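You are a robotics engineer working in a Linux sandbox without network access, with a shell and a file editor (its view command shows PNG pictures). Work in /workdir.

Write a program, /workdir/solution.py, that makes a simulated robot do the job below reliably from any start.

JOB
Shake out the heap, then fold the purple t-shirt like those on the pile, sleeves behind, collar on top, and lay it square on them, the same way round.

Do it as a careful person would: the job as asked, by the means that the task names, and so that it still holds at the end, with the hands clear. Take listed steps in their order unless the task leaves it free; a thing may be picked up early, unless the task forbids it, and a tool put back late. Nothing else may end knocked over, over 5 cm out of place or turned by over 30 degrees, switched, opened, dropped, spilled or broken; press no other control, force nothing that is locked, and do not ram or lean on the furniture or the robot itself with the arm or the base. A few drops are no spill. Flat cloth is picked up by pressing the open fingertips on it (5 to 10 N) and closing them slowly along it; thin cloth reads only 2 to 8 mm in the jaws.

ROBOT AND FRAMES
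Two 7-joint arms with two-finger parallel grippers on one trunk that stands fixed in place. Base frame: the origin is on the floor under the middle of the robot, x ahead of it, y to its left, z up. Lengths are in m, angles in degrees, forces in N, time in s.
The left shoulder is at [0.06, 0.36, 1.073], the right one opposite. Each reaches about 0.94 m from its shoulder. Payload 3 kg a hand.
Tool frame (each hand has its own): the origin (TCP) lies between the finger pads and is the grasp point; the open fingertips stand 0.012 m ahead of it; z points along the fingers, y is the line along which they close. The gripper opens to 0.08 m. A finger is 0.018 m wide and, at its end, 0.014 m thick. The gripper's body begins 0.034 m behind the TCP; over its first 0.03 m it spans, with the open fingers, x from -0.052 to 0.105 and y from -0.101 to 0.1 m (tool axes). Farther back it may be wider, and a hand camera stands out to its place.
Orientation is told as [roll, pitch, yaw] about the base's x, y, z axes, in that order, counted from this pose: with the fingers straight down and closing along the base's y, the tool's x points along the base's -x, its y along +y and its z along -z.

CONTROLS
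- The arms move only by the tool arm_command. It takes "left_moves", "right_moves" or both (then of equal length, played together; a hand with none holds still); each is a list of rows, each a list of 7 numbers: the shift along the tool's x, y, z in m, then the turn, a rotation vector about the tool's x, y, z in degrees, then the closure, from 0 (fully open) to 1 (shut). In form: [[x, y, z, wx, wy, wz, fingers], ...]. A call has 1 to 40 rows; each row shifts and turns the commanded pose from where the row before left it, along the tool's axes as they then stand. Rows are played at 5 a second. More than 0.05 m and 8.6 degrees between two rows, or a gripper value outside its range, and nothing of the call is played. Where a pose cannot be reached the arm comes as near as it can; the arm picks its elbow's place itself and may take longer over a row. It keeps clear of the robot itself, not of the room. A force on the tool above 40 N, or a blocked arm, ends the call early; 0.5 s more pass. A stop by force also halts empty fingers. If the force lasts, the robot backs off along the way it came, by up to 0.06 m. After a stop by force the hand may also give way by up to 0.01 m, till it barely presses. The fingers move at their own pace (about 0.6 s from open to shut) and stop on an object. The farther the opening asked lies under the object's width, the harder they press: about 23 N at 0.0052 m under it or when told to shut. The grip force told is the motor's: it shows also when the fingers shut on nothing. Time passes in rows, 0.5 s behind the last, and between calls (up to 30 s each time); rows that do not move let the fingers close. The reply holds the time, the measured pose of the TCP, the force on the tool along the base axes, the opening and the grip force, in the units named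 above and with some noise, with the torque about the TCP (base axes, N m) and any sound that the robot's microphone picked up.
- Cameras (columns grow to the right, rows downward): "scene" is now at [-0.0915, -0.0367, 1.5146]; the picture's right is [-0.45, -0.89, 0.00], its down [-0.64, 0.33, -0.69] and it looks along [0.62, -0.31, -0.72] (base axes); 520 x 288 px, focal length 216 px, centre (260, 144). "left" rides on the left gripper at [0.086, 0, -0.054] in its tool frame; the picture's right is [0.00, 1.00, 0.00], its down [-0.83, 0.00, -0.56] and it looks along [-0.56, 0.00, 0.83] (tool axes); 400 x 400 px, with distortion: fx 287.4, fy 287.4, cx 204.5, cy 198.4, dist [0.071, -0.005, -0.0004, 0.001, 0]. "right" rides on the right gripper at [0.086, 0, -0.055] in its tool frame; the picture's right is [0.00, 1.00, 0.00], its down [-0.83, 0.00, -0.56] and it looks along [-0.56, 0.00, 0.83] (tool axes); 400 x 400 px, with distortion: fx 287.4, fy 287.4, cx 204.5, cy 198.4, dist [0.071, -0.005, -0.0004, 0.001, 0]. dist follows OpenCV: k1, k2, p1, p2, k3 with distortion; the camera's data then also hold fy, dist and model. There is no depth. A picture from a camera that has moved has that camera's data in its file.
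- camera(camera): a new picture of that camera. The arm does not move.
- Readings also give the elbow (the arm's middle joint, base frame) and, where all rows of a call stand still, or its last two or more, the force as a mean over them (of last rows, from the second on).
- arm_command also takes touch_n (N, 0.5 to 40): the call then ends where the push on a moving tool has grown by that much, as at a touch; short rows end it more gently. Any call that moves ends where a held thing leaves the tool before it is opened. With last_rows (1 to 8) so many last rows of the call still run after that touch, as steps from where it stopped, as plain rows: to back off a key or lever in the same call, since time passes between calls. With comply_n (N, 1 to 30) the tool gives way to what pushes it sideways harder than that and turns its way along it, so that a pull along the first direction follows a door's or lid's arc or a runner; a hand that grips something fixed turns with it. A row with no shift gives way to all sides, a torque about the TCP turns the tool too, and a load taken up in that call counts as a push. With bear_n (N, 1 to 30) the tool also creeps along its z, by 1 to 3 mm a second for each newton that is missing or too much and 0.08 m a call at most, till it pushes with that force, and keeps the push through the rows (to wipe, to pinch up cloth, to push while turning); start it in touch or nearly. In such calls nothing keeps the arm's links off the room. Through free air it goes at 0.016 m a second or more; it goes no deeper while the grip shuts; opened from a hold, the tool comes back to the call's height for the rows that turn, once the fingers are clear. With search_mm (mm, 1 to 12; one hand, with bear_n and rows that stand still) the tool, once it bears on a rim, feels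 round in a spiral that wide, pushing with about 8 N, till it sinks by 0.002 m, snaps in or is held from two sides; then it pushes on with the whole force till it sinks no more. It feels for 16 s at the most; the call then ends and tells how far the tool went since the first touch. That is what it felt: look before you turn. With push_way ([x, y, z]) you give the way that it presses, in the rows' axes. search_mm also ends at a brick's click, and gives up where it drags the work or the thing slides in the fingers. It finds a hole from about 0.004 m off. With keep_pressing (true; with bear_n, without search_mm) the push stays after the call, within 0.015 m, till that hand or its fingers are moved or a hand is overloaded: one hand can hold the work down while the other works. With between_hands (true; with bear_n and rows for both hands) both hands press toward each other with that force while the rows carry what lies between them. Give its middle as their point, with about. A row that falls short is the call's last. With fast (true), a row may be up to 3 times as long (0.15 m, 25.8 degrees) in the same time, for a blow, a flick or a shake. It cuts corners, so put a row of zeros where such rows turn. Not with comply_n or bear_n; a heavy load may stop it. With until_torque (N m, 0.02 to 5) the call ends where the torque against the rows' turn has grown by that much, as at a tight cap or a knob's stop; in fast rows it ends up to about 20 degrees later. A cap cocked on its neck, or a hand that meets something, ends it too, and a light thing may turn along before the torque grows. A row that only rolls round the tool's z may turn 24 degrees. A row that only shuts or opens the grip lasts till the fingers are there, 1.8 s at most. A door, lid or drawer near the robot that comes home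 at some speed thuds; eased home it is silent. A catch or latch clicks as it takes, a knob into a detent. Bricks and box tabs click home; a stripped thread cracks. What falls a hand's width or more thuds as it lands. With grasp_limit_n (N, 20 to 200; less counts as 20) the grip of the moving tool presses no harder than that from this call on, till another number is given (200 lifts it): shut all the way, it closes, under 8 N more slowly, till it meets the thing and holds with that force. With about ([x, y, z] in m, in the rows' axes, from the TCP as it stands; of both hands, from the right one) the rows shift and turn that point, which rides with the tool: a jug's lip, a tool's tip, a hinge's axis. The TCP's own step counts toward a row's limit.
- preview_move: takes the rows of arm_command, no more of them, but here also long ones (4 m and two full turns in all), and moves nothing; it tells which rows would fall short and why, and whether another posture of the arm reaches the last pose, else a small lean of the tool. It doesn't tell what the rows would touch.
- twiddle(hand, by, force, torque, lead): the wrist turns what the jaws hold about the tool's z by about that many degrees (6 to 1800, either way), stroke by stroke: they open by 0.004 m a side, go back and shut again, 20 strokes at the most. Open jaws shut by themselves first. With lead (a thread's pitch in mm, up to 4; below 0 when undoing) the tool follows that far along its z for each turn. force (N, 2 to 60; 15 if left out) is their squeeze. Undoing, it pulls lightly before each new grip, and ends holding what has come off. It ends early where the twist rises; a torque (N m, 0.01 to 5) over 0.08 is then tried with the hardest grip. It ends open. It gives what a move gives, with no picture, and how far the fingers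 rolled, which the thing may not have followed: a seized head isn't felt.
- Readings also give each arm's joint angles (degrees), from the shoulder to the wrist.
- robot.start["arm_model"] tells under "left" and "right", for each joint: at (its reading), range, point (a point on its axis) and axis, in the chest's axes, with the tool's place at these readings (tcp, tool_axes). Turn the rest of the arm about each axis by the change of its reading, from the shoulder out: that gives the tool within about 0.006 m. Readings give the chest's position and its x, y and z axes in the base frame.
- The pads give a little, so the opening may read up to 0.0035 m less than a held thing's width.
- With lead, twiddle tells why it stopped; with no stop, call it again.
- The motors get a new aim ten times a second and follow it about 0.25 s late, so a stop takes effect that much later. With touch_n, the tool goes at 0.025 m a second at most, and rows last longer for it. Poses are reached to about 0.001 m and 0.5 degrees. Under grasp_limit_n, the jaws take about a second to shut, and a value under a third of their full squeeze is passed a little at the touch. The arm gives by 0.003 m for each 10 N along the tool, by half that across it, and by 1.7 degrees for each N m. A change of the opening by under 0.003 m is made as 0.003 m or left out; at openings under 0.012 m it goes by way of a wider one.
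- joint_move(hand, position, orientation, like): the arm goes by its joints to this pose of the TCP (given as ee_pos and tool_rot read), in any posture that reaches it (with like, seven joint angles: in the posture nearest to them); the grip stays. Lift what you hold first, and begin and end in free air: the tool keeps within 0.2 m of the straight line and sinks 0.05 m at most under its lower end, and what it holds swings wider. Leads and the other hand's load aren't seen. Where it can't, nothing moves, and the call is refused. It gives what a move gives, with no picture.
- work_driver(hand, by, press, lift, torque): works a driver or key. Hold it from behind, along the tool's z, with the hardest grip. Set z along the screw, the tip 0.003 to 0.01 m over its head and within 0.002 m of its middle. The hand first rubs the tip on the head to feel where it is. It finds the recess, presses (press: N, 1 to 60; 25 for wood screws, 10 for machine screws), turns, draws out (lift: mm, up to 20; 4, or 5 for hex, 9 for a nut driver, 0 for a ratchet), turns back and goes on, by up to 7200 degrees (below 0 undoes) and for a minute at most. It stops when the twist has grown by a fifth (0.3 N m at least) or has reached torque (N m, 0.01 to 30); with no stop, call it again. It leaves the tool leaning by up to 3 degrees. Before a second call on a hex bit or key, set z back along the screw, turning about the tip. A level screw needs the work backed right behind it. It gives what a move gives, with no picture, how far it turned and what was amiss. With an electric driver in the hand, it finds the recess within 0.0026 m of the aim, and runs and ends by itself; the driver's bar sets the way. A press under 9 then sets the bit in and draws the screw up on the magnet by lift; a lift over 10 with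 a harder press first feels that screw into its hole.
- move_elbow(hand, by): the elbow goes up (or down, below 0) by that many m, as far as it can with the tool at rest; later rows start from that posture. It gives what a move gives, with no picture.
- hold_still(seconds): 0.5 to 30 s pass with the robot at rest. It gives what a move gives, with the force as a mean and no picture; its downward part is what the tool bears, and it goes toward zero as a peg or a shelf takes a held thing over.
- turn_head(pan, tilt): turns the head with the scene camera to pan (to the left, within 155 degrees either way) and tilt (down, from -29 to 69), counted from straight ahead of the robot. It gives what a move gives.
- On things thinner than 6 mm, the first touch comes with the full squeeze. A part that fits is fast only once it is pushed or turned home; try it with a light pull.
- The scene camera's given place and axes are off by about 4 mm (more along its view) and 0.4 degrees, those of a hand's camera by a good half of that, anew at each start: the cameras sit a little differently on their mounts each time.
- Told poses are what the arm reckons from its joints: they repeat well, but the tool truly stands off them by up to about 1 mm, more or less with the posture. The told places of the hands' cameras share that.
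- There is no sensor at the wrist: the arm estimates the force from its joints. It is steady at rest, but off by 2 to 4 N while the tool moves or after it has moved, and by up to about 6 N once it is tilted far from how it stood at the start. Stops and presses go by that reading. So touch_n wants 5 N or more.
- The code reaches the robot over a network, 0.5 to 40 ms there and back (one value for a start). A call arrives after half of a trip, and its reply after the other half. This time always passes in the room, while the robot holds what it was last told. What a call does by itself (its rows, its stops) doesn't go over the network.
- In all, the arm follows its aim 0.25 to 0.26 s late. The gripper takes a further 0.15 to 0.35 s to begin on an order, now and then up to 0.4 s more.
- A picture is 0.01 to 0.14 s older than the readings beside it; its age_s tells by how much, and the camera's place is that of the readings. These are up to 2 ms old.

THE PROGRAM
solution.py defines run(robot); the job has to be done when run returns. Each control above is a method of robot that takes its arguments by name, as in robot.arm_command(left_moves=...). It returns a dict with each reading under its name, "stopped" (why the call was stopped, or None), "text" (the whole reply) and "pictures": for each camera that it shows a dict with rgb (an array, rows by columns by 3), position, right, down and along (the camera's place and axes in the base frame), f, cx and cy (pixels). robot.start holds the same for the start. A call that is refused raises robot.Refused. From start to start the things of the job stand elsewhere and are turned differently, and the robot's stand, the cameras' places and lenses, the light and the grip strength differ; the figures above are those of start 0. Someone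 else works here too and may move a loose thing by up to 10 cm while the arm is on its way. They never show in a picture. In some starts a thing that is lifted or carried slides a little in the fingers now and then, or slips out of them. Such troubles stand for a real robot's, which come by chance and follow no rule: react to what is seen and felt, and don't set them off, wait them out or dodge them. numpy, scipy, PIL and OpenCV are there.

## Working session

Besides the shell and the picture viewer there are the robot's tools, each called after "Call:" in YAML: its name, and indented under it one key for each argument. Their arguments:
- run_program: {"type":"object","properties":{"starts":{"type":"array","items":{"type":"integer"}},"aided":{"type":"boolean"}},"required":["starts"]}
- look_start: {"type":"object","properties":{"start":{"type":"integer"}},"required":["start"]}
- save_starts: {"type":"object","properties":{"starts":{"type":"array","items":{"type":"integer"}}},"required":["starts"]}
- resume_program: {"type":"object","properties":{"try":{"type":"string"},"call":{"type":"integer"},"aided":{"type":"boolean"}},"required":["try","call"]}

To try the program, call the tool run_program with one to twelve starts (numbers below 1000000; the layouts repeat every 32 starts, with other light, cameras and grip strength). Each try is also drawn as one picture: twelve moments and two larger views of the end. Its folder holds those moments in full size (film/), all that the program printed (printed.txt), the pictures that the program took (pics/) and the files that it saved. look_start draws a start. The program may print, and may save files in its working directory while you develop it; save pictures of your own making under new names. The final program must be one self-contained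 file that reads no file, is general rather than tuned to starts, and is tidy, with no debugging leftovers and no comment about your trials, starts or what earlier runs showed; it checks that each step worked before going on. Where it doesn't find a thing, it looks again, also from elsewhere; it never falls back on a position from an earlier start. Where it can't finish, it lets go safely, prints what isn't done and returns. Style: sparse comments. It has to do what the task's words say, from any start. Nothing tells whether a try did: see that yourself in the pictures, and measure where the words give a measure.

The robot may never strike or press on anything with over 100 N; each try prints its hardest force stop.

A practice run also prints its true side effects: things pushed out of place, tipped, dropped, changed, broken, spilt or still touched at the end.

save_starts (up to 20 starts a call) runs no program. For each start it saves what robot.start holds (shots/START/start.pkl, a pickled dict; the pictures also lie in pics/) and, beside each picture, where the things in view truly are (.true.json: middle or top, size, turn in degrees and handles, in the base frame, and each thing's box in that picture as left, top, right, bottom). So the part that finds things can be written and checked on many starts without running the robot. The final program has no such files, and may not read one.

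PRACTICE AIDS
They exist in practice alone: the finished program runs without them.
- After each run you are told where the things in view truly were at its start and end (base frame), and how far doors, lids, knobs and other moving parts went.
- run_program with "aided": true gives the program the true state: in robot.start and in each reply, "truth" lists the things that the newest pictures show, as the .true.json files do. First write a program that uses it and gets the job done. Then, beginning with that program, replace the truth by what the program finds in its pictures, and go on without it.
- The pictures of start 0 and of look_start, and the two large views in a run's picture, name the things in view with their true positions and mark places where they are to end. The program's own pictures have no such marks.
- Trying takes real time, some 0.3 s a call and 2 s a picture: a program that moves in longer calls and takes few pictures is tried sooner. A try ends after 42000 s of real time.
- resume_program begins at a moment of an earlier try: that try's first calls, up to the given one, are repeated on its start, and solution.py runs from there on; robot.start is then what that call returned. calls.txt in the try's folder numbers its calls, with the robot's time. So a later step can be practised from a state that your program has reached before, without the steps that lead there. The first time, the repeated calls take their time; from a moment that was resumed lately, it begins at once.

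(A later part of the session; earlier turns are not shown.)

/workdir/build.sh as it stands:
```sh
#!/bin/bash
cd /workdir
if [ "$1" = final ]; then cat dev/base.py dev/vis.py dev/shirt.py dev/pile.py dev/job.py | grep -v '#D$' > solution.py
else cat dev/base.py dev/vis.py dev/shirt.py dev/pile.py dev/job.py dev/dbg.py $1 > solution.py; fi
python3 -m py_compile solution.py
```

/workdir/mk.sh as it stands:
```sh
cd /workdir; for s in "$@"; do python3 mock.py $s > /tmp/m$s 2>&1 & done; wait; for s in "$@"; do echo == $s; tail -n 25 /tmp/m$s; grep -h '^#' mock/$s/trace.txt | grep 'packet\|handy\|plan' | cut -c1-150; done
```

```bash
cd /workdir && sed -n 370,730p dev/job.py
```

```text
        aside = {OTHER[hand]: self.rest(OTHER[hand])} if alone else {}
        self.path(aside | {hand: self.pose(hand, at(goal - 0.05 * way(heading), self.top + 0.3), heading, -12) + (0.0,)})
        self.unwind(hand, slack=60)
        return self.view(hand)

    def take_corner(self, hang, hand, sideways, alone=False):
        """Trails the shirt onto the table and moves one hand over to a corner that hangs free."""
        span, (along, depth) = hang.span, hang.corner(sideways)
        expected = unit([1, -sideways]) @ self.table.axes
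        across = np.clip(0.3 - 0.08 * SIDE[hand] - along, max(span / 2 - 0.08, 0.2), span / 2 + 0.1)
        self.path(self.pair(-0.03, max(across, 0.28), hang.corner()[1] + 0.1, span),
                  self.pair(-0.03, max(across, 0.28), max(depth - 0.03, 0.17), span) | {"speed": 0.25},
                  self.pair(0.33, across, max(depth - 0.2, 0.15), span, 10) | {"speed": 0.25})
        goal = self.table.place([max(0.06, 0.43 - depth), across + along])
        tip, inward = best_corner(self.watch(hand, goal, alone), lambda p, inward, sharp:
                                  0.1 * sharp + 0.06 * inward @ expected - np.linalg.norm(p - goal, axis=1) / 2 - 0.4 * p[:, 0])
        point = tip + 0.02 * inward
        point += self.table.axes[0] * max(0.015 - self.table.local(point)[0], 0)
        self.pinch({hand: (point, np.clip(bearing(inward), -45, 45), 45)})
        if alone:
            return self.hang_by_tails()
        span = np.hypot(depth, along - SIDE[hand] * span / 2) - 0.025
        return self.spread(span - 0.01, min(span + 0.08, 0.8))

    def take_shoulder(self, hang):
        """Lays the shirt toward the robot, so that its far layer is on top, and takes the shoulder of that layer."""
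        span, depth, across = hang.span, hang.corner()[1], hang.span / 2 - 0.04
        self.path(self.pair(0.33, across, depth + 0.05, span) | {"speed": 0.3},
                  self.pair(0.0, across, 0.17, span, 0) | {"speed": 0.22})
        sheet = self.watch("right", self.table.place([0.28, 0.42]))
        cuff = best_corner(sheet, lambda p, inward, sharp: self.table.local(p) @ [1, 0.15] + 0.02 * sharp)
        shoulder = best_corner(sheet, lambda p, inward, sharp:
                               0.1 * self.table.local(p)[:, 1] - abs(np.linalg.norm(p - cuff[0], axis=1) - 0.22))
        found = np.linalg.norm(shoulder[0] - cuff[0]) > 0.17 and shoulder[0][1] < cuff[0][1]
        tip, inward = shoulder if found else cuff
        self.pinch({"right": (tip + 0.02 * inward, 115, 15)}, opening=0.05)
        return self.spread(0.58, 0.67) if found else self.spread(0.5, 0.8)

    def hang_by_tails(self):
        """Shakes the shirt and takes its lowest end until it hangs at full length; the left hand takes the last one."""
        length = self.shake()
        for _ in range(3):
            if length > 0.62:
                break
            self.take_tail("right", length)
            length = self.shake()
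        self.take_tail("left", length)
        return self.spread(min(self.span() + 0.04, 0.75), 0.8)

    def open_out(self):
        if not self.holds("right"):
            self.park_pile()
            self.pick_up("right")
        hang, expected, seen = self.hang_by_tails(), None, []
        while (hold := hang.hold(expected)) != READY:
            dbg("hold", hold)  #D
            if self.state["time"] > PATIENCE + 300:
                raise Trouble("the shirt did not open out")
            seen, expected = [*seen, hold], None
            if hold not in (DIAGONAL, *NEXT_CORNER) or seen.count(hold) > 2:
                hang, seen = self.take_corner(hang, "right", FREE_CUFF.get(hold, 0.0), alone=True), []
            elif hold == DIAGONAL:
                hang = self.take_shoulder(hang)
            else:
                hand, sideways, expected = NEXT_CORNER[hold]
                hang = self.take_corner(hang, hand, sideways)
        dbg("hold", hold)  #D


class Flattening(Opening):
    """From the hold by hem and shoulder to a strip as wide as the pile."""

    def lay_out(self, hem):
        """Draws the shirt over the table's front edge until it lies flat; the left hand holds it hem from its middle."""
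        depth = next(d for d in np.arange(0.37, 0.2, -0.005)
                     if np.linalg.norm(self.table.place([d, self.hem_line]) - SHOULDER["left"][:2]) < 0.845)
        shirt = Frame(self.table.place([depth - FOLD, self.hem_line + 0.005]), self.table.heading + 5)
        held = {"left": (hem, 0.015), "right": (FOLD, 0.01 + np.sqrt(self.span() ** 2 - (hem - FOLD) ** 2))}

        def leg(back, height, farthest, **pace):
            return {h: self.pose(h, at(shirt.place([min(u - back, farthest), v]), self.top + height), shirt.heading - 75 * SIDE[h])
                    for h, (u, v) in held.items()} | pace

        self.path(leg(0, 0.58, -0.28, speed=0.3), leg(0, 0.24, -0.28, speed=0.3),
                  leg(0.07, 0.14, FOLD + 0.015, speed=0.2, ease=0.3), leg(0, 0.025, FOLD, speed=0.15))
        self.check(*HANDS)
        self.release(*HANDS)
        return Frame(shirt.place([0.02, 0]), shirt.heading)

    def inspect(self, guess):
        """Looks at the laid shirt: its frame, its inner points in that, whether the print shows, and how far it is off flat."""
        sheet = self.overview()
        shirt, misses = fit_pattern(sheet, ndimage.binary_fill_holes(cloth(sheet)), guess, RIM[(RIM[:, 0] < 0.1) & (RIM[:, 0] > -0.28)])
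        inner = shirt.local(inside(sheet, INSET))
        printed = (abs(shirt.local(sheet.points(sheet.seen & ~purple(sheet.rgb))) - [-0.02, 0.43]) < [0.1, 0.11]).all(1).sum()
        dbg("flat", guess, shirt, np.percentile(abs(misses), [50, 90, 100]), far_edge(inner), printed)  #D
        mark(shirt.place(RIM), 1)  #D
        return shirt, inner, printed > 60, np.percentile(abs(misses), 85)

    def turn_over(self, shirt, inner):
        """Lifts the shirt by the near fold line and lays it on its other face, which folds that side in."""
        line = inner[abs(inner @ [1, 0.02] + 0.113) < 0.002]
        if len(line) == 0 or np.ptp(line[:, 1]) < 0.5:
            raise Trouble("the shirt lies crumpled")
        hem, shoulder = line[np.argmin(line[:, 1])], line[np.argmax(line[:, 1])]
        self.pinch({"left": (shirt.place(hem + [0, 0.003]), shirt.heading - 90, 0),
                    "right": (shirt.place(shoulder - [0, 0.004]), shirt.heading + 90, 0, -6)}, opening=0.045)
        if self.width("left") < 0.0026:
            # With only one layer held, the hem would fall open.
            self.release("left", rise=0.03)
            self.pinch({"left": (shirt.place(hem + [0, 0.018]), shirt.heading - 90, 0)})
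        self.spread(self.span() - 0.005, 0.66)
        return self.lay_out(0.115)

    def fold_side(self, shirt, inner):
        """Draws the shirt nearer by its near side and folds that in, with its sleeve."""
        # The strip narrows toward the hem, so that the hem stays hidden under the chest.
        slope, offset = np.polyfit(STATIONS, far_edge(inner) - 0.236 - 0.05 * STATIONS, 1)
        crease = Frame(shirt.place([offset, 0]), shirt.heading + bearing([1, slope]))
        inner = inner[(self.table.local(shirt.place(inner)) > [0.03, 0.02]).all(1) & (inner[:, 0] > -0.31)]
        corners = {h: shirt.place(inner[np.argmin((inner - corner) @ unit(inward) + 0.3 * np.linalg.norm(inner - corner, axis=1))])
                   for h, corner, inward in (("left", HEM * [-1, 1], [1, 1]), ("right", CUFF * [-1, 1], [1, -0.2]))}
        held = {h: crease.local(corners[h]) for h in HANDS}
        dbg("side", held, crease)  #D
        tilts = {"left": -24, "right": 0}
        self.pinch({h: (corners[h], crease.heading - 80 * SIDE[h], 0, tilts[h]) for h in HANDS}, opening=0.04)
        crease = Frame(self.table.place([0.04, self.hem_line + 0.04]), self.table.heading - 2)

        def leg(outward, upward, height, short=0.0, **pace):
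            roll = Rot.from_rotvec([0, 15, 0], degrees=True).as_matrix()
            return {h: (at(crease.place([outward * u - short, v]), self.top + height + upward * abs(u)),
                        roll @ aim(crease.heading - 80 * SIDE[h], tilts[h])) for h, (u, v) in held.items()} | pace

        self.path({h: (self.pos(h) + UP * 0.02,) for h in HANDS} | {"speed": 0.1}, leg(1, 0, 0.035, -0.01, speed=0.12),
                  leg(0.6, 0.6, 0.02, speed=0.2, ease=0.2), leg(0, 0.88, 0.005, 0.01, speed=0.2, ease=0),
                  leg(-0.6, 0.5, 0.015, 0.025, speed=0.15, ease=0), leg(-1, 0, 0.03, 0.03, speed=0.12, ease=0.3))
        self.check(*HANDS)
        self.release(*HANDS)

    def make_strip(self):
        """Ends with the shirt face down, both sides and sleeves folded onto its back."""
        self.open_out()
        shirt, inner, printed, error = self.inspect(self.lay_out(HEM[0] - 0.015))
        for _ in range(4):
            shirt, inner, printed, error = self.inspect(self.turn_over(shirt, inner))
            if not printed and error < 0.027 and abs(far_edge(inner) - 0.124 - 0.042 * STATIONS).max() < 0.022:
                return self.fold_side(shirt, inner)
            if error > 0.033:
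                break
        raise Trouble("the shirt would not lie flat")


class Job(Flattening):
    """From the strip to a packet that is rolled over onto the pile."""

    def measure(self, sheet, expected, tolerance):
        """Checks the size of the folded shirt and gives the frame on its middle line."""
        box, size = fit_box(sheet.outline(cloth(sheet)), self.table.heading)
        dbg("box", box, size)  #D
        if (abs(size - expected) > tolerance).any():
            raise Trouble("a fold came out the wrong size")
        points = box.local(inside(sheet, 0))
        left, right = (points[abs(points[:, 1] - v) < 0.012].mean(0) for v in (0.04 - size[1] / 2, size[1] / 2 - 0.065))
        return Frame(box.place((left + right) / 2), box.heading + bearing((right - left)[::-1]))

    def take_end(self, sheet, box, end, thickness, shift=0.0, opening=0.04, limit=1.0):
        """Pinches the near and the far corner of the left end (-1) or the right one (1); gives their frame and places in it."""
        inner = box.local(inside(sheet, 0.0135))
        outward = inner @ [[-1, 1], [end, end]]
        near, far = inner[outward.argmax(0), 0]
        barred = (inner[:, 1] > limit) | (inner[:, 0] < near - 0.004) | (inner[:, 0] > far + 0.004)
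        corners = inner[(outward - barred[:, None]).argmax(0)] + shift
        corners[:, 0] += max(0.111 - np.ptp(corners[:, 0]) / 2, 0) * np.array([-1, 1])
        self.pinch({h: (box.place(corner), box.heading + 6 - 64 * SIDE[h], 0, 15 - 3 * SIDE[h])
                    for h, corner in zip(HANDS, corners)}, opening, thickness)
        dbg("corners", box, corners)  #D
        middle = [0, corners[:, 1].mean()]
        return Frame(box.place(middle), box.heading), corners - middle

    def lift(self):
        return {h: (self.pos(h) + UP * 0.03,) for h in HANDS} | {"speed": 0.1, "ease": 0.2}

    def abreast(self, frame, held, along, height, tilt=26, roll=0, **pace):
        """Both hands across the strip, the left one at its near edge; roll turns the fingers of both to the right."""
        poses = {h: self.pose(h, at(frame.place(place + [0, along]), self.top + height), frame.heading + 5 - 65 * SIDE[h],
                              tilt + roll * SIDE[h]) for h, place in zip(HANDS, held)}
        return {h: (p - TIP * at(R[:, 2], 0), R) for h, (p, R) in poses.items()} | {"speed": 0.16, "ease": 0.2} | pace

    def glance(self, frame, back=0.1):
        """As the head's camera sees it: how far along frame the collar lies, and the two edges so far back from it."""
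        sheet = from_above(self.look("scene"), self.top + 0.006)
        snap(sheet)  #D
        across, along = frame.local(sheet.points(cloth(sheet))).T
        collar = along[abs(across) < 0.11].max(initial=-1)
        band = across[abs(along - collar + back) < 0.03]
        return collar, np.percentile(band, [2, 98]) if len(band) else np.zeros(2)

    def fold_across(self):
        """Draws the strip to the left by its hem and lays the hem on the shoulders."""
        sheet = self.overview(0.14, self.hem_line + 0.55, 0.008, 35)
        strip = self.measure(sheet, STRIP, 0.04)
        before = self.glance(strip, 0.2)[1]
        hem, held = self.take_end(sheet, strip, -1, 0.006, [[-0.003, 0.008], [0.005, 0.004]], 0.045)
        # The fingers have only the side flaps, so the hem is taut with the hands a little farther apart.
        apart = np.array([[-0.01, 0], [0.01, 0]])
        self.path(self.lift(), self.abreast(hem, held + apart, -0.015, 0.14), self.abreast(hem, held + apart, -0.1, 0.335, 32, ease=0.5))
        self.check(*HANDS)
        collar, edges = self.glance(hem)
        dbg("drawn", collar, before, edges)  #D
        collar, drift = np.clip(collar, 0.32, 0.44), 0.6 * np.mean(edges - before) * (np.ptp(edges - before) < 0.035)
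        arc = ((0.39, 0.275, 0, 1), (0.26, 0.18, -0.5, 1), (0.13, 0.095, -1, 1), (0.02, 0.04, -1, 0.4))
        self.path(*[self.abreast(hem, held * [1, mirror] + wide * apart + [drift, 0], collar - back, height, 24)
                    for back, height, mirror, wide in arc])
        self.check(*HANDS)
        self.release(*HANDS)

    def double_back(self):
        """Begins to roll the packet over: draws it left by its fold and lays that on the collar."""
        sheet = self.overview(0.12, 0.5, 0.012, 35)
        # The fingers keep off the fold itself: held shut, it would land hooked back.
        fold, held = self.take_end(sheet, self.measure(sheet, [0.28, 0.33], 0.04), -1, 0.011, [0, 0.012])
        along = max(fold.local([self.table.place([0.16, -0.06]), [0.73, 0.19]])[:, 1])
        self.path(self.lift(), self.abreast(fold, held, -0.04, 0.11, 21, -5), self.abreast(fold, held, along, 0.195, 24, -6, ease=0.5))
        self.check(*HANDS)
        self.glance(fold)  #D
        # The hands roll with the cloth and come down flatly, so that it lands without a pleat.
        self.path(*[self.abreast(fold, held * [1, mirror], along + run, height, 10, 12)
                    for run, height, mirror in ((0.06, 0.14, 0), (0.135, 0.09, -0.5), (0.187, 0.042, -1))])
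        self.look("scene")  #D
        self.check(*HANDS)
        self.release(*HANDS)

    def see_doubled(self):
        """The doubled packet, the frame in the middle of its right edge, and where in that the print ends."""
        sheet = self.overview(0.1, 0.48, 0.025, 35)
        foot, pleated = find_print(sheet, self.table.heading)
        if pleated and not self.fetched and self.state["time"] < PATIENCE:
            raise Trouble("the packet has a pleat")
        middle = foot.local(self.measure(sheet, [0.28, 0.19], 0.05).origin)[0]
        end = foot.local(inside(sheet, 0))[:, 1].max()
        return sheet, Frame(foot.place([middle, end]), foot.heading), -end

    def stack(self):
        """Brings the pile's collar up to the packet's and rolls the packet onto it."""
        edge = self.see_doubled()[1]
        for skew in range(11):
            berth = Frame(edge.place([-0.003, 0.008]), edge.heading - skew)
            if np.linalg.norm(berth.place([-0.125, 0.355]) - SHOULDER["left"][:2]) < 0.865:
                break
        goal = Frame(berth.place([0, COLLAR]), berth.heading + 90)
        dbg("berth", edge, skew, goal)  #D
        self.move(left=self.rest("left"))
        self.fetch_pile(goal, self.table.local(edge.origin)[1] - 0.012)
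        sheet, edge, foot = self.see_doubled()
        start, held = self.take_end(sheet, edge, 1, 0.018, [[0.004, 0], [-0.013, 0]], 0.047, foot + 0.028)
        # The hands end where the cloth between them belongs once the packet lies in the middle of the pile.
        margin = np.percentile(edge.local(inside(sheet, 0))[:, 1], 95) - foot
        length = 0.333 - 0.3 * margin + edge.local(start.origin)[1] - foot
        berth = Frame(self.pile.place([COLLAR, 0.002]), self.pile.heading - 90)
        dbg("roll", foot, margin, length, held)  #D
        self.topped = True

        def leg(share, along, height, tilt, **pace):
            frame = Frame(start.origin + share * (berth.origin - start.origin), start.heading + share * (berth.heading - start.heading))
            return self.abreast(frame, held, along, height, tilt, **pace)

        self.path(self.lift(), leg(0, 0.03, 0.11, 20), leg(0.6, 0.19, 0.145, 26), leg(1, 0.3, 0.115, 22),
                  leg(1, length, 0.075, 18, ease=0.6))
        self.check(*HANDS)
        self.release(*HANDS)
        self.stacked = True

    def judge(self):
        """Checks that the shirt lies square on the pile, front up."""
        self.path({h: (self.pos(h) + [0, 0.09 * SIDE[h], 0.06],) for h in HANDS}, {"left": self.rest("left")},
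                  {"right": (*next(self.above(self.pile.origin)), 0.0)})
        self.unwind("right")
        pile = Frame(self.pile.place([0.003, 0.002]), self.pile.heading - 90)
        sheet = self.view("right", height=0.03)
        below = ndimage.binary_opening(pile_mask(sheet, True) & ~ndimage.binary_dilation(purple(sheet.rgb)))
        slid = overhang(pile.local(sheet.points(below)), PACKET).max(0, initial=0)
        dbg("slid", slid)  #D
        sheet = self.view("right", height=0.05)
        outline = pile.local(sheet.outline(cloth(sheet))) + slid[:2] - slid[2:]
        foot, pleated = find_print(sheet, pile.heading)
        dbg("skew", foot.heading - pile.heading, pleated)  #D
        if pleated or not neat(outline) or abs(foot.heading - pile.heading) > 8:
            raise Trouble("the shirt does not lie neatly on the pile")

    def clear_table(self):
        """Leaves the shirt on the table or in the right hand alone, and a fetched pile back in its place."""
        self.stacked = False
        self.unjam()
        for hand in HANDS:
            if self.closure[hand] > 0.1 and not self.holds(hand):
                self.release(hand)
        if self.fetched:
            self.release("right")
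            if not self.holds("left"):
                self.pick_up("left")
            self.path(*self.hoist("left", 0.15, -0.04))
            self.topped = False
            self.return_pile()
        if self.holds("left"):
            (self.release if self.holds("right") else self.set_down)("left")

    def fold(self):
        self.clear_table()
        self.make_strip()
        self.fold_across()
        self.double_back()
        self.stack()
        self.judge()

    def tidy(self):
        """Puts the pile back and ends with the hands empty and clear."""
        if self.stacked:
            self.unjam()
        else:
            self.clear_table()
        if self.holds("right"):
            self.set_down("right")
        self.move(left=self.rest("left"))
        self.return_pile()
        self.move(right=(self.spot(0, 0.42, 0.35), aim(0), 0.0))

    def give_up(self):
        self.unjam()
        for hand in HANDS:
            (self.set_down if self.holds(hand) and not self.holds(OTHER[hand]) else self.release)(hand)

    def persist(self, step, tries, until=np.inf):
        """Begins a step anew after a trouble, and tells whether it was done."""
        for _ in range(tries):
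            try:
                step()
                return True
            except (Trouble, self.robot.Refused) as trouble:
                print(f"{step.__name__}: {trouble}")
                dbg("TROUBLE", trouble)  #D
            if self.state["time"] > until:
                break
        return False


def run(robot):
    job = Job(robot)
    if not job.persist(job.survey, 2):
        print("Not done: the table or the pile was not found, so the shirt is not folded.")
        return
    if not job.persist(job.fold, 15, PATIENCE):
        print("Not done: the shirt does not lie neatly folded on the pile.")
    if not job.persist(job.tidy, 3):
        print("Not done: the pile is not back in its place.")
        job.persist(job.give_up, 2)
```

```bash
cd /workdir && ./build.sh && time bash mk.sh 0; cat mock.py | head -80; cat sm.sh; cat db.py; cat res.py
```

```text
== 0
Traceback (most recent call last):
  File "/workdir/mock.py", line 105, in <module>
    m=Mock(); run(m); print('end',m.t,_f(m.P),LAY[2:],_f(m.P.local(m.x).min(0)),_f(m.P.local(m.x).max(0)))
              ~~~^^^
  File "<string>", line 1284, in run
  File "<string>", line 1272, in persist
  File "<string>", line 658, in survey
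  File "<string>", line 647, in search
  File "<string>", line 178, in look
  File "/workdir/mock.py", line 97, in camera
    down=rays(pic,uv)[:,2]<0
         ^^^^
NameError: name 'rays' is not defined
import sys,os,glob,json
seed=int(sys.argv[1]); D='/workdir/mock/%d'%seed; os.makedirs(D,exist_ok=True); os.chdir(D)
for f in glob.glob('*.png'): os.remove(f)
exec(open('/workdir/solution.py').read())
rng=np.random.default_rng(seed)
LAY=[((0.47,0.10),-4.75,(0.709,-0.791),-4),((0.449,0.146),2.25,(0.737,-0.573),4),((0.46,0.24),4.5,(0.786,-0.505),10),((0.44,0.09),-4,(0.675,-0.714),-9)][seed%4]
class Mock:
    class Refused(Exception): pass
    def __init__(s):
        s.T=Frame(LAY[0],LAY[1]); s.P=Frame(LAY[2],LAY[3]); s.z=0.745; s.t=0; s.n=0
        h=0.03; g=np.array([(i,j) for i in range(-13,14) for j in range(25)])
        ok=[cv2.pointPolygonTest(PATTERN.astype(np.float32),(float(i*h),float(j*h)),True)>-0.011 for i,j in g]
        g=g[ok]; idx={tuple(k):n for n,k in enumerate(g)}; s.uv=g*h; s.E=[]
        for d in ((1,0),(0,1),(1,1),(1,-1)):
            for par in (0,1):
                e=np.array([(n,idx[(i+d[0],j+d[1])]) for (i,j),n in idx.items() if (i+d[0],j+d[1]) in idx and (i if d[0] else j)%2==par])
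                s.E.append((e[:,0],e[:,1],h*np.hypot(*d),1.0 if 0 in d else 0.0))
        s.Q=np.array([[idx[k] for k in q] for (i,j) in idx for q in ([(i,j),(i+1,j),(i+1,j+1)],[(i,j),(i+1,j+1),(i,j+1)],[(i,j),(i+1,j),(i,j+1)],[(i,j),(i,j+1),(i-1,j+1)]) if all(k in idx for k in q)])
        c=s.uv[s.Q].mean(1); s.pr=(abs(c[:,0])<0.07)&(abs(c[:,1]-0.45)<0.05)
        q=Frame([0,0],rng.uniform(0,360)).place(s.uv-[0,0.35]); s.x=np.c_[q+s.T.place([0.225,0.38]),np.full(len(q),s.z+0.003)]+rng.normal(0,0.001,(len(q),3)); s.v=s.x*0
        s.p={'left':np.array([0.56,0,1.05]),'right':np.array([0.37,-0.45,1.05])}; s.R={k:DOWN.copy() for k in HANDS}; s.c={k:0. for k in HANDS}; s.g={}; s.inf=True
        k=rng.integers(len(q)); p0=s.x[k].copy(); top=at(s.T.place([0.225,0.38]),1.6); keep=s.p['left']
        s.g['left']=(np.array([k]),np.zeros((1,3)))
        for p in np.r_[np.linspace(p0,top,10),[top]*8,np.linspace(top,at(top,0.78),15)]: s.step({'left':(s.x[k].copy(),p,DOWN)})
        if os.environ.get('FLAT'):
            x,y,hd,tx,ty,th,s.z=eval(os.environ['FLAT']); s.T=Frame([tx,ty],th); s.P=Frame([0.7,-0.83],3); uv=s.uv.copy(); uv[:,0]=np.minimum(uv[:,0],0.276-uv[:,0])
            s.x=np.c_[Frame([x,y],hd).place(uv),np.full(len(uv),s.z+0.003)]; s.v=s.x*0
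        s.g={}; s.inf=False; s.step({}); s.t=0; s.start=s.reply()
    def step(s,mv,n=60):
        dt=0.2/n; s.t+=0.2
        for it in range(n):
            x0=s.x; s.v*=1-2.0*dt; s.v[:,2]-=9.8*dt; x=x0+s.v*dt
            for rep in range(4):
              for h,(ids,off) in s.g.items():
                a,b,R=mv.get(h,(s.p[h],s.p[h],s.R[h])); x[ids]=a+(b-a)*(it+1)/n+off@R.T
              for i,j,L,k in s.E:
                d=x[j]-x[i]; l=np.sqrt((d*d).sum(1))+1e-9; e=(l-L)/l*0.5; e=np.where(e>0,e,np.maximum(e,-1)*(0.03*k+0.002)); d*=e[:,None]; x[i]+=d; x[j]-=d
            for F,lo,hi,z in ((s.T,np.array([-9.,-9]) if s.inf else np.zeros(2),np.array([9.,9]),s.z+0.003),(s.P,-np.array([.175,.14]),np.array([.175,.14]),s.z+0.042)):
                if s.inf and F is s.P: continue
                q=F.local(x); m=np.minimum(q-lo,hi-q); side=m.min(1)
                if F is s.P: z=s.z+0.042*np.clip(side/0.02+1,0,1); hit=x[:,2]<z; side=side*0+9; hit&=z>s.z+0.003
                else: hit=(side>0)&(x[:,2]<z)
                pen=z-x[:,2]; w=hit&(side<pen)
                if w.any(): x[w,:2]-=F.axes[m[w].argmin(1)]*side[w,None]
                u=hit&~w; x[u,2]+=pen[u]; d=(x-x0)[u,:2]; l=np.linalg.norm(d,axis=1)+1e-12; x[u,:2]-=d*np.minimum(1,0.5*pen[u]/l)[:,None]
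            s.v=(x-x0)/dt; s.x=x
    def reply(s,**k):
        s.n+=1; r={'time':round(s.t,1),'stopped':None,'text':'','pictures':{}}
        for h in HANDS:
            r.update({h+'_ee_pos':s.p[h].tolist(),h+'_tool_rot':Rot.from_matrix(s.R[h]@DOWN).as_euler('xyz',degrees=True).tolist(),h+'_contact_force':[0,0,0],h+'_width':0.006 if h in s.g else round(0.08*(1-s.c[h]),4),h+'_grip_force':0,h+'_joint angles':[0,0,0,90,0,60,0],'arm_model':{k:{'range':[[-164,164]]*7} for k in HANDS},h+'_elbow':[0,0,1.4]})
        if seed%2: r['truth']=[]
        return r|k
    def turn_head(s,**k): return s.reply()
    move_elbow=turn_head
    def hold_still(s,seconds):
        for _ in range(int(seconds*5)): s.step({})
        return s.reply()
    def joint_move(s,hand,position,orientation,like=None):
        s.p[hand]=np.array(position); s.R[hand]=rpy(*orientation); return s.reply()
    def arm_command(s,left_moves=None,right_moves=None,fast=False,touch_n=None,bear_n=None,**k):
        M={h:m for h,m in zip(HANDS,(left_moves,right_moves)) if m}; warn=set(); assert not(fast and bear_n)
        n=len(next(iter(M.values()))); assert n<=40 and all(len(m)==n for m in M.values())
        for i in range(n):
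            mv={}
            for h,m in M.items():
                r=np.array(m[i]); f=3 if fast else 1; assert np.linalg.norm(r[:3])<=0.05*f and np.linalg.norm(r[3:6])<=8.6*f,r
                p=s.p[h]+s.R[h]@r[:3]; R=s.R[h]@Rot.from_rotvec(r[3:6],degrees=True).as_matrix()
                if stretch(h,p,R)>0.712: warn.add('%s REACH %.2f'%(h,stretch(h,p,R)))
                if stretch(h,p,R)<0.24: warn.add('%s CLOSE %.2f'%(h,stretch(h,p,R)))
                if abs(wrist_turn(h,p,to_angles(h,p,R)[2]))>150: warn.add(h+' WRIST')
                if p[2]+(PALM@R[2]).min()<s.z+0.003: warn.add(h+' PALM')
                if touch_n and p[2]<s.z+TIP: s.p[h]=at(p,s.z+TIP); return s.reply(stopped='touch')
                if i==0: s.w0=0.08*(1-s.c[h])
                if r[6]>0.95 and s.c[h]<=0.95:
                    q=(s.x-p)@R; d=np.hypot(q[:,0],q[:,1]*0.8); ids=np.where((d<0.022)&(abs(q[:,2])<0.04))[0]
                    if len(ids) and s.w0>0.065: ids=ids[np.linalg.norm(s.uv[ids]-s.uv[ids[0]],axis=1)<0.05]
                    if len(ids): s.g[h]=(ids,q[ids]*[1,0.2,0.3])
                if r[6]<0.8: s.g.pop(h,None)
                q=s.P.local(p)
                if p[2]<s.z+0.03 and r[6]<0.1 and (abs(q)<[0.192,0.157]).all() and (p-s.p[h])[:2]@(s.P.origin-p[:2])>0:
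for r in runs/$1_start*; do echo "== $r"; awk '/^[0-9]/{c=$1;t=int($2)} /^# hang/{h=$3" "$4} /^# length/{printf "L%s(%s) ", $3, c} /^# hold/{$1="";$2="";print c,t,$0,h} /^# flat/{print c,t,"flat",$5,$7; next} /^# (TROUBLE|box|berth|judge|unwind)/{print c,t,$0}' $r/trace.txt | sed 's/Frame//g' | cut -c1-120; done
from hang import *
from fin import both,num
ims=[]
for R in sys.argv[1:]:
  for run in sorted(glob.glob('runs/%s_*'%R)):
    L=open(run+'/trace.txt').read().split('\n'); S=states(run)
    for i,l in enumerate(L):
        if re.match(r'\d+ \S+ double_back',l) and re.match(r'\d+ \S+ (release)',next(x for x in L[i+1:]+['0 0 x'] if re.match(r'\d+ \S+ (?!look)',x))):
            c=int(l.split()[0]); n=[s for s in S if s['call']>c and 'left' in s['file']]
            if not n: continue
            prev=[j for j in range(i) if re.match(r'\d+ \S+ (grip|gather|double_back)',L[j])][-2:]+[i]
            w=[[round(1000*float(L[j+k].split()[6]),1) for j in prev] for k in (1,2)]
            sh=both(run,num(n[0]['file']),n[0]['top']+.025); m=cloth(sh); rr,cc=np.argwhere(m).mean(0).astype(int)
            im=sh.rgb[rr-95:rr+95,max(cc-75,0):cc+75,::-1].copy(); im=cv2.resize(im,None,fx=1.25,fy=1.25)
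            cv2.putText(im,run[5:8]+'_'+run[14:],(3,12),0,0.45,(0,0,255),1); cv2.putText(im,'R%.1f'%w[1][1],(120,14),0,0.55,(255,0,0),2); cv2.putText(im,'L%.1f'%w[0][1],(120,232),0,0.55,(255,0,0),2)
            ims.append(im); print(run[5:],c,w,L[prev[1]+1].split()[2],L[prev[1]+2].split()[2],L[i+2].split()[2])
mont(ims,'pics/m.png',10,1)
from hang import *
import tools; tools.dbg=lambda *a:None
# res.py 027_84 ... : pile before, shirt just laid, shirt at the end, all in the pile's frame
def crop(pic,F,z,res=0.001):
    U,V=np.meshgrid(np.arange(0.24,-0.24,-res),np.arange(-0.2,0.2,res),indexing='ij')
    P=np.dstack([F.place(np.stack([U,V],-1)),U*0+z]); uv=project(pic,P).astype(np.float32)
    return cv2.remap(pic['rgb'],uv[...,0],uv[...,1],cv2.INTER_CUBIC)
def cont(m): return max(cv2.findContours(m.astype(np.uint8),cv2.RETR_EXTERNAL,cv2.CHAIN_APPROX_NONE)[0],key=len)
def ext(m):
    if not m.any(): return np.zeros(4,int)
    r,c=np.nonzero(m); return np.array([c.min()-200,c.max()-200,240-r.max(),240-r.min()])
def mid(m):
    rows=[np.nonzero(x)[0] for x in m[120:380]]; cols=[np.nonzero(x)[0] for x in m.T[100:300]]
    return np.round([np.median([x[0] for x in rows if len(x)])-200,np.median([x[-1] for x in rows if len(x)])-200,240-np.median([x[-1] for x in cols if len(x)]),240-np.median([x[0] for x in cols if len(x)])])
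ims=[]
for a in sys.argv[1:]:
    run=glob.glob('runs/%s_*start%s'%tuple(a.split('_')))[0]; S=states(run)
    J=[i for i,s in enumerate(S) if 'judge' in s['where']]
    if not J: print(a,'no judge'); continue
    j=J[-1]; top=S[j]['top']; b=[s for s in S[:j] if 'see_pile' in s['where']][-1]
    pic=load(b['file']); F=find_pile(pic,top+0.036,90); im0=crop(pic,F,top+0.029)
    r,g,bl=np.moveaxis(im0.astype(float)+8,-1,0); y=np.log(g/bl); y0=np.percentile(y,85)
    ym=largest(ndimage.binary_opening(ndimage.binary_fill_holes((y>y0-0.3)&(r>0.9*g)&(r<1.4*g)&(np.log(r/g)<0.4*y)&(abs(np.arange(400)-200)<146)),iterations=5))
    im1=crop(load(S[j]['file']),F,top+0.045); m1=largest(ndimage.binary_fill_holes(purple(im1)))
    pic=load(S[-1]['file']); G=find_pile(pic,top+0.045,0,True) or F; im2=crop(pic,G,top+0.045); m2=largest(ndimage.binary_fill_holes(purple(im2)))
    print(a,'(left right fold collar) pile',ext(ym),'| shirt extreme',ext(m1)-ext(ym),'median',mid(m1)-mid(ym),'| size',np.diff(ext(ym))[::2],np.diff(ext(m1))[::2],'end',np.diff(ext(m2))[::2])
    for im in (im0,im1): cv2.drawContours(im,[cont(ym)],0,(255,0,0),1)
    cv2.putText(im0,a,(3,470),0,0.7,(255,0,0),2)
    ims+=[x[...,::-1].copy() for x in (im0,im1,im2)]
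mont(ims,'pics/m.png',6 if len(ims)>6 else 3,0.76 if len(ims)>6 else 1.2)
real	0m3.568s
user	0m3.175s
sys	0m0.156s
```

```bash
cd /workdir && grep -n "def rays" -A8 dev_035/base.py dev_033/base.py dev_026/base.py dev/base_old.py tools.py hang.py | head -40; sed -n 88,110p mock.py
```

```text
dev_033/base.py:121:def rays(pic, pixels):
dev_033/base.py-122-    uv = np.asarray(pixels, float).reshape(-1, 1, 2)
dev_033/base.py-123-    K = np.array([[pic["f"], 0, pic["cx"]], [0, pic.get("fy", pic["f"]), pic["cy"]], [0, 0, 1]])
dev_033/base.py-124-    n = cv2.undistortPoints(uv, K, np.asarray(pic.get("dist", np.zeros(5)), float)).reshape(-1, 2)
dev_033/base.py-125-    d = n[:, :1] * pic["right"] + n[:, 1:] * pic["down"] + pic["along"]
dev_033/base.py-126-    return d / np.linalg.norm(d, axis=1, keepdims=True)
dev_033/base.py-127-
dev_033/base.py-128-
dev_033/base.py-129-def on_plane(pic, pixels, point, normal=UP):
--
dev_026/base.py:121:def rays(pic, pixels):
dev_026/base.py-122-    uv = np.asarray(pixels, float).reshape(-1, 1, 2)
dev_026/base.py-123-    K = np.array([[pic["f"], 0, pic["cx"]], [0, pic.get("fy", pic["f"]), pic["cy"]], [0, 0, 1]])
dev_026/base.py-124-    n = cv2.undistortPoints(uv, K, np.asarray(pic.get("dist", np.zeros(5)), float)).reshape(-1, 2)
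dev_026/base.py-125-    d = n[:, :1] * pic["right"] + n[:, 1:] * pic["down"] + pic["along"]
dev_026/base.py-126-    return d / np.linalg.norm(d, axis=1, keepdims=True)
dev_026/base.py-127-
dev_026/base.py-128-
dev_026/base.py-129-def on_plane(pic, pixels, point, normal=UP):
--
dev/base_old.py:76:def rays(pic, pixels):
dev/base_old.py-77-    uv = np.asarray(pixels, float).reshape(-1, 1, 2)
dev/base_old.py-78-    K = np.array([[pic["f"], 0, pic["cx"]], [0, pic.get("fy", pic["f"]), pic["cy"]], [0, 0, 1]])
dev/base_old.py-79-    n = cv2.undistortPoints(uv, K, np.asarray(pic.get("dist", np.zeros(5)), float)).reshape(-1, 2)
dev/base_old.py-80-    d = n[:, :1] * pic["right"] + n[:, 1:] * pic["down"] + pic["along"]
dev/base_old.py-81-    return d / np.linalg.norm(d, axis=1, keepdims=True)
dev/base_old.py-82-
dev/base_old.py-83-
dev/base_old.py-84-def on_plane(pic, pixels, point, normal=UP):
        s.t+=0.1
        if warn: print(s.n,sorted(warn)[-3:])
        return s.reply(text='\n'.join(sorted(warn)[-3:]))
    def camera(s,camera):
        if camera=='scene':
            al=np.r_[way(-12)*np.cos(.49),-np.sin(.49)]; ri=at(way(-102),0); pic=dict(position=np.array([-0.09,-0.015,1.53]),right=ri,down=np.cross(al,ri),along=al,f=216.,cx=260.,cy=144.); size=(288,520,3)
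        else:
            R=s.R[camera]; pic=dict(position=s.p[camera]+R@[0.086,0,-0.054],right=R[:,1],down=R@[-0.8264,0,-0.5632],along=R@[-0.5632,0,0.8264],f=287.,cx=200.,cy=200.); size=(400,400,3)
        im=np.full(size,(90,60,40),np.uint8); uv=np.indices(size[:2]).reshape(2,-1).T[:,::-1]
        down=rays(pic,uv)[:,2]<0
        q=s.T.local(on_plane(pic,uv,UP*s.z)); im.reshape(-1,3)[down&(q>0).all(1)&(q<[0.75,1.5]).all(1)]=(220,190,140)
        q=s.P.local(on_plane(pic,uv,UP*(s.z+0.038))); im.reshape(-1,3)[down&(abs(q)<[.173,.138]).all(1)]=(195,170,50)
        X=s.x[s.Q]; d=X.mean(1)-pic['position']; front=(np.cross(X[:,1]-X[:,0],X[:,2]-X[:,0])*d).sum(1)<0; P=project(pic,X)
        for k in np.argsort(-np.linalg.norm(d,axis=1)):
            if ((X[k]-pic['position'])@pic['along']).min()>0.02: cv2.fillConvexPoly(im,(P[k]*16).astype(np.int32),(230,230,230) if front[k] and s.pr[k] and X[k,0,2]>0.85 else (130,100,190) if front[k] else (110,80,170),shift=4)
        pic['rgb']=im; cv2.imwrite('%03d_%s.png'%(s.n,camera),im[...,::-1])
        return s.reply(pictures={camera:pic})
m=Mock(); run(m); print('end',m.t,_f(m.P),LAY[2:],_f(m.P.local(m.x).min(0)),_f(m.P.local(m.x).max(0)))
```

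```bash
cd /workdir && sed -n 121,134p dev_033/base.py > /tmp/rays.py && cat /tmp/rays.py && cp /tmp/rays.py rays_helper.py && sed -i "s#^rng=np.random.default_rng(seed)#exec(open('/workdir/rays_helper.py').read())\nrng=np.random.default_rng(seed)#" mock.py && time timeout 550 bash mk.sh 0
```

```text
def rays(pic, pixels):
    uv = np.asarray(pixels, float).reshape(-1, 1, 2)
    K = np.array([[pic["f"], 0, pic["cx"]], [0, pic.get("fy", pic["f"]), pic["cy"]], [0, 0, 1]])
    n = cv2.undistortPoints(uv, K, np.asarray(pic.get("dist", np.zeros(5)), float)).reshape(-1, 2)
    d = n[:, :1] * pic["right"] + n[:, 1:] * pic["down"] + pic["along"]
    return d / np.linalg.norm(d, axis=1, keepdims=True)


def on_plane(pic, pixels, point, normal=UP):
    d = rays(pic, pixels)
    return pic["position"] + d * (np.dot(point - pic["position"], normal) / (d @ normal))[:, None]


def purple(rgb):
== 0
Traceback (most recent call last):
  File "/workdir/mock.py", line 5, in <module>
    exec(open('/workdir/rays_helper.py').read())
    ~~~~^^^^^^^^^^^^^^^^^^^^^^^^^^^^^^^^^^^^^^^^
  File "<string>", line 14
    def purple(rgb):
                    ^
IndentationError: expected an indented block after function definition on line 14
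real	0m0.510s
user	0m0.626s
sys	0m0.047s
```

```bash
cd /workdir && sed -n 121,131p dev_033/base.py > rays_helper.py && time timeout 550 bash mk.sh 0; grep '^#' mock/0/trace.txt | cut -c1-140 | head -70
```

```text
== 0
fold: the shirt would not lie flat
fold: the shirt would not lie flat
fold: the shirt would not lie flat
fold: the shirt would not lie flat
fold: the shirt would not lie flat
fold: the shirt would not lie flat
fold: the shirt would not lie flat
fold: the shirt would not lie flat
Not done: the shirt does not lie neatly folded on the pile.
end 1501.8000000001828 Frame([0.7133,-0.8036],-2.0) ((0.709, -0.791), -4) [-0.3034,-0.8178] [0.1251,-0.1654]
# plan 0.0154 [[0,0.0103,260]]
# plan 0.0106 []
# pile Frame([0.71,-0.7918],-4.0) [0.3477,0.2774]
# survey 0.7443 Frame([0.4717,0.0973],-4.8) Frame([0.71,-0.7918],-4.0)
# expect Frame([0.7053,-0.8536],-4.8)
# pile Frame([0.7052,-0.8569],-4.7) [0.3476,0.2776]
# length 0.78
# spread 0.6472 0.11 0
# spread 0.6872 0.056 0
# spread 0.7264 0.028 0
# spread 0.746 0.02 0
# spread 0.761 0.018 0
# spread 0.776 0.014 0
# spread 0.791 0.012 0
# hang 0.791 0.0256 [hem,far cuff]
# hold [hem,far cuff]
# spread 0.58 0.044 0
# spread 0.6108 0.02 0
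# spread 0.6258 0.016 0
# spread 0.6408 0.012 0
# hang 0.6408 0.0456 [hem,shoulder]
# hold [hem,shoulder]
# flat Frame([0.7275,0.0376],0.2) Frame([0.7155,0.0147],2.3) [0.0032,0.0436,0.0739] [0.162,0.1734,0.1605,0.1576,0.1568,0.1557,0.1477,0.1416,
# spread 0.5649 0.094 0
# spread 0.6049 0.03 0
# spread 0.6259 0.018 0
# spread 0.6409 0.01 0
# flat Frame([0.7275,0.0376],0.2) Frame([0.7105,0.0164],2.9) [0.0028,0.0226,0.0306] [0.1315,0.1289,0.1283,0.127,0.1265,0.1266,0.1241,0.1227,
# spread 0.575 0.064 0
# spread 0.615 0.018 0
# spread 0.63 0.01 0
# flat Frame([0.7275,0.0376],0.2) Frame([0.7031,0.0163],7.5) [0.0059,0.0291,0.0481] [0.1279,0.1247,0.1217,0.1197,0.1152,0.0946,0.0895,0.0823
# spread 0.5725 0.074 0
# spread 0.6125 0.02 0
# spread 0.6275 0.01 0
# flat Frame([0.7275,0.0376],0.2) Frame([0.7101,0.0161],5.0) [0.0032,0.0296,0.053] [0.1261,0.1246,0.1237,0.1235,0.1119,0.1011,0.0973,0.0929,
# spread 0.5701 0.078 0
# spread 0.6101 0.022 0
# spread 0.6255 0.014 0
# spread 0.6405 0.01 0
# flat Frame([0.7275,0.0376],0.2) Frame([0.7145,0.0136],2.5) [0.0038,0.0197,0.0384] [0.1286,0.1288,0.1278,0.1281,0.1277,0.1284,0.1249,0.1239
# TROUBLE the shirt would not lie flat
# length 0.756
# spread 0.6579 0.11 0
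# spread 0.6979 0.088 0
# spread 0.7379 0.048 0
# spread 0.7715 0.022 0
# spread 0.7869 0.018 0
# spread 0.8 0.012 0
# hang 0.8 0.0359 [twist,twist]
# hold [twist,twist]
# length 0.74
# spread 0.6344 0.172 0
# spread 0.6744 0.142 0
# spread 0.7144 0.102 0
# spread 0.7544 0.044 0
# spread 0.7852 0.022 0
# spread 0.8 0.014 0
# hang 0.8 0.0246 [hem,far cuff]
# hold [hem,far cuff]
# spread 0.58 0.096 0
# spread 0.62 0.048 0
# spread 0.6536 0.026 0
# spread 0.67 0.018 0
# hang 0.67 0.035 [hem,shoulder]
# hold [hem,shoulder]
# flat Frame([0.7275,0.0376],0.2) Frame([0.7048,-0.0148],3.1) [0.0031,0.02,0.0419] [0.1532,0.1544,0.1553,0.153,0.15,0.1485,0.1385,0.1297,0.1
# spread 0.5692 0.076 0
# spread 0.6092 0.028 0
# spread 0.6288 0.014 0
# spread 0.6438 0.01 0
# flat Frame([0.7275,0.0376],0.2) Frame([0.7141,0.0145],2.6) [0.003,0.0225,0.0397] [0.1301,0.1277,0.1275,0.1266,0.1259,0.127,0.1249,0.1227,0
real	7m36.644s
user	8m13.255s
sys	0m2.451s
```

```bash
cd /workdir && ls replays | head; ls runs | grep 035; ls runs/035_*217* 2>/dev/null; for r in runs/035_*; do echo $r $(wc -l < $r/calls.txt) $(ls $r/pics | grep -c png); done; head -30 $(ls -d runs/035_* | head -1)/calls.txt; cat t43.py
```

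```text
030_start139
031_start132
035_start215
035_start216
035_start217
035_start218
035_start219
035_start220
035_start221
035_start222
035_start223
035_start226
035_start229
035_start234
calls.txt
film
film.png
pics
printed.txt
solution.py
runs/035_start215 694 220
runs/035_start216 164 55
runs/035_start217 192 63
runs/035_start218 359 110
runs/035_start219 382 122
runs/035_start220 696 231
runs/035_start221 189 62
runs/035_start222 193 64
runs/035_start223 242 78
runs/035_start226 304 109
runs/035_start229 545 170
runs/035_start234 406 130
1 1.6 s arm_command
2 1.7 s camera
3 3.5 s arm_command
4 7.5 s arm_command
5 8.5 s arm_command
6 8.6 s camera
7 9.8 s turn_head
8 18.4 s arm_command
9 21.2 s arm_command
10 23.5 s arm_command
11 23.5 s camera
12 26.1 s arm_command
13 26.1 s camera
14 26.2 s camera
15 28.4 s arm_command
16 30.9 s arm_command
17 36.1 s arm_command
18 36.2 s camera
19 40.1 s arm_command
20 42.9 s arm_command
21 42.9 s camera
22 45.3 s arm_command
23 48.1 s arm_command
24 53.2 s arm_command
25 53.3 s camera
26 56.8 s arm_command
27 56.9 s camera
28 58.9 s arm_command
29 61.6 s arm_command
30 65.5 s arm_command
from dbl import *
import final_035 as O, tools
D=pickle.load(open('/tmp/dbl.pk','rb')); M=[]
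for d in D:
    sh=d.get('sheet2',d['sheet']); foot,pl=find_print(sh,d['head']); old=O.find_print(sh,d['head']); pl0=find_print(d['sheet'],d['head'])[1]
    inner=foot.local(inside(sh,0.0135)); limit=0.028; end=1
    c0=np.array([inner[np.argmax(inner @ [-SIDE[h], end] - (inner[:, 1] > limit))] for h in HANDS])
    outward = inner @ [[-1, 1], [end, end]]
    near, far = inner[outward.argmax(0), 0]
    barred = (inner[:, 1] > limit) | (inner[:, 0] < near - 0.004) | (inner[:, 0] > far + 0.004)
    c1 = inner[(outward - barred[:, None]).argmax(0)]
    m=np.percentile(foot.local(inside(sh,0))[:,1],95); j=''
    if 'final' in d and d['run'][5:8] in ('033','035'):
        p=load(d['jf']); pile=Frame(d['pile'].place([0.003,0.002]),d['pile'].heading-90)
        s=from_above(p,d['top']+.03); s.seen&=s.place(np.moveaxis(np.indices(s.seen.shape),0,-1))[...,0]<1
        below=ndimage.binary_opening(pile_mask(s,True)&~ndimage.binary_dilation(purple(s.rgb))); slid=overhang(pile.local(s.points(below)),PACKET).max(0,initial=0)
        s=from_above(p,d['top']+.05); out=[]; tools.dbg=lambda *a:out.append(a)
        ok=neat(pile.local(s.outline(cloth(s)))+slid[:2]-slid[2:]); f2,p2=find_print(s,pile.heading)
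        j='| slid %s neat %s pleat %s %s'%((slid*1000).round(),ok,p2,[np.round(np.array(x)*1000).astype(int).tolist() for x in out[0][1:]])
        if not pl: M.append(m)
    if d['run'][5:8]!='029': print(d['run'][5:].replace('start',''),d['n'],int(pl0),int(pl),(old.local(foot.origin)*1000).round(),round(foot.heading-old.heading,1),((c1-c0)*1000).round().ravel(),j)
print(np.mean(M),np.std(M))
```

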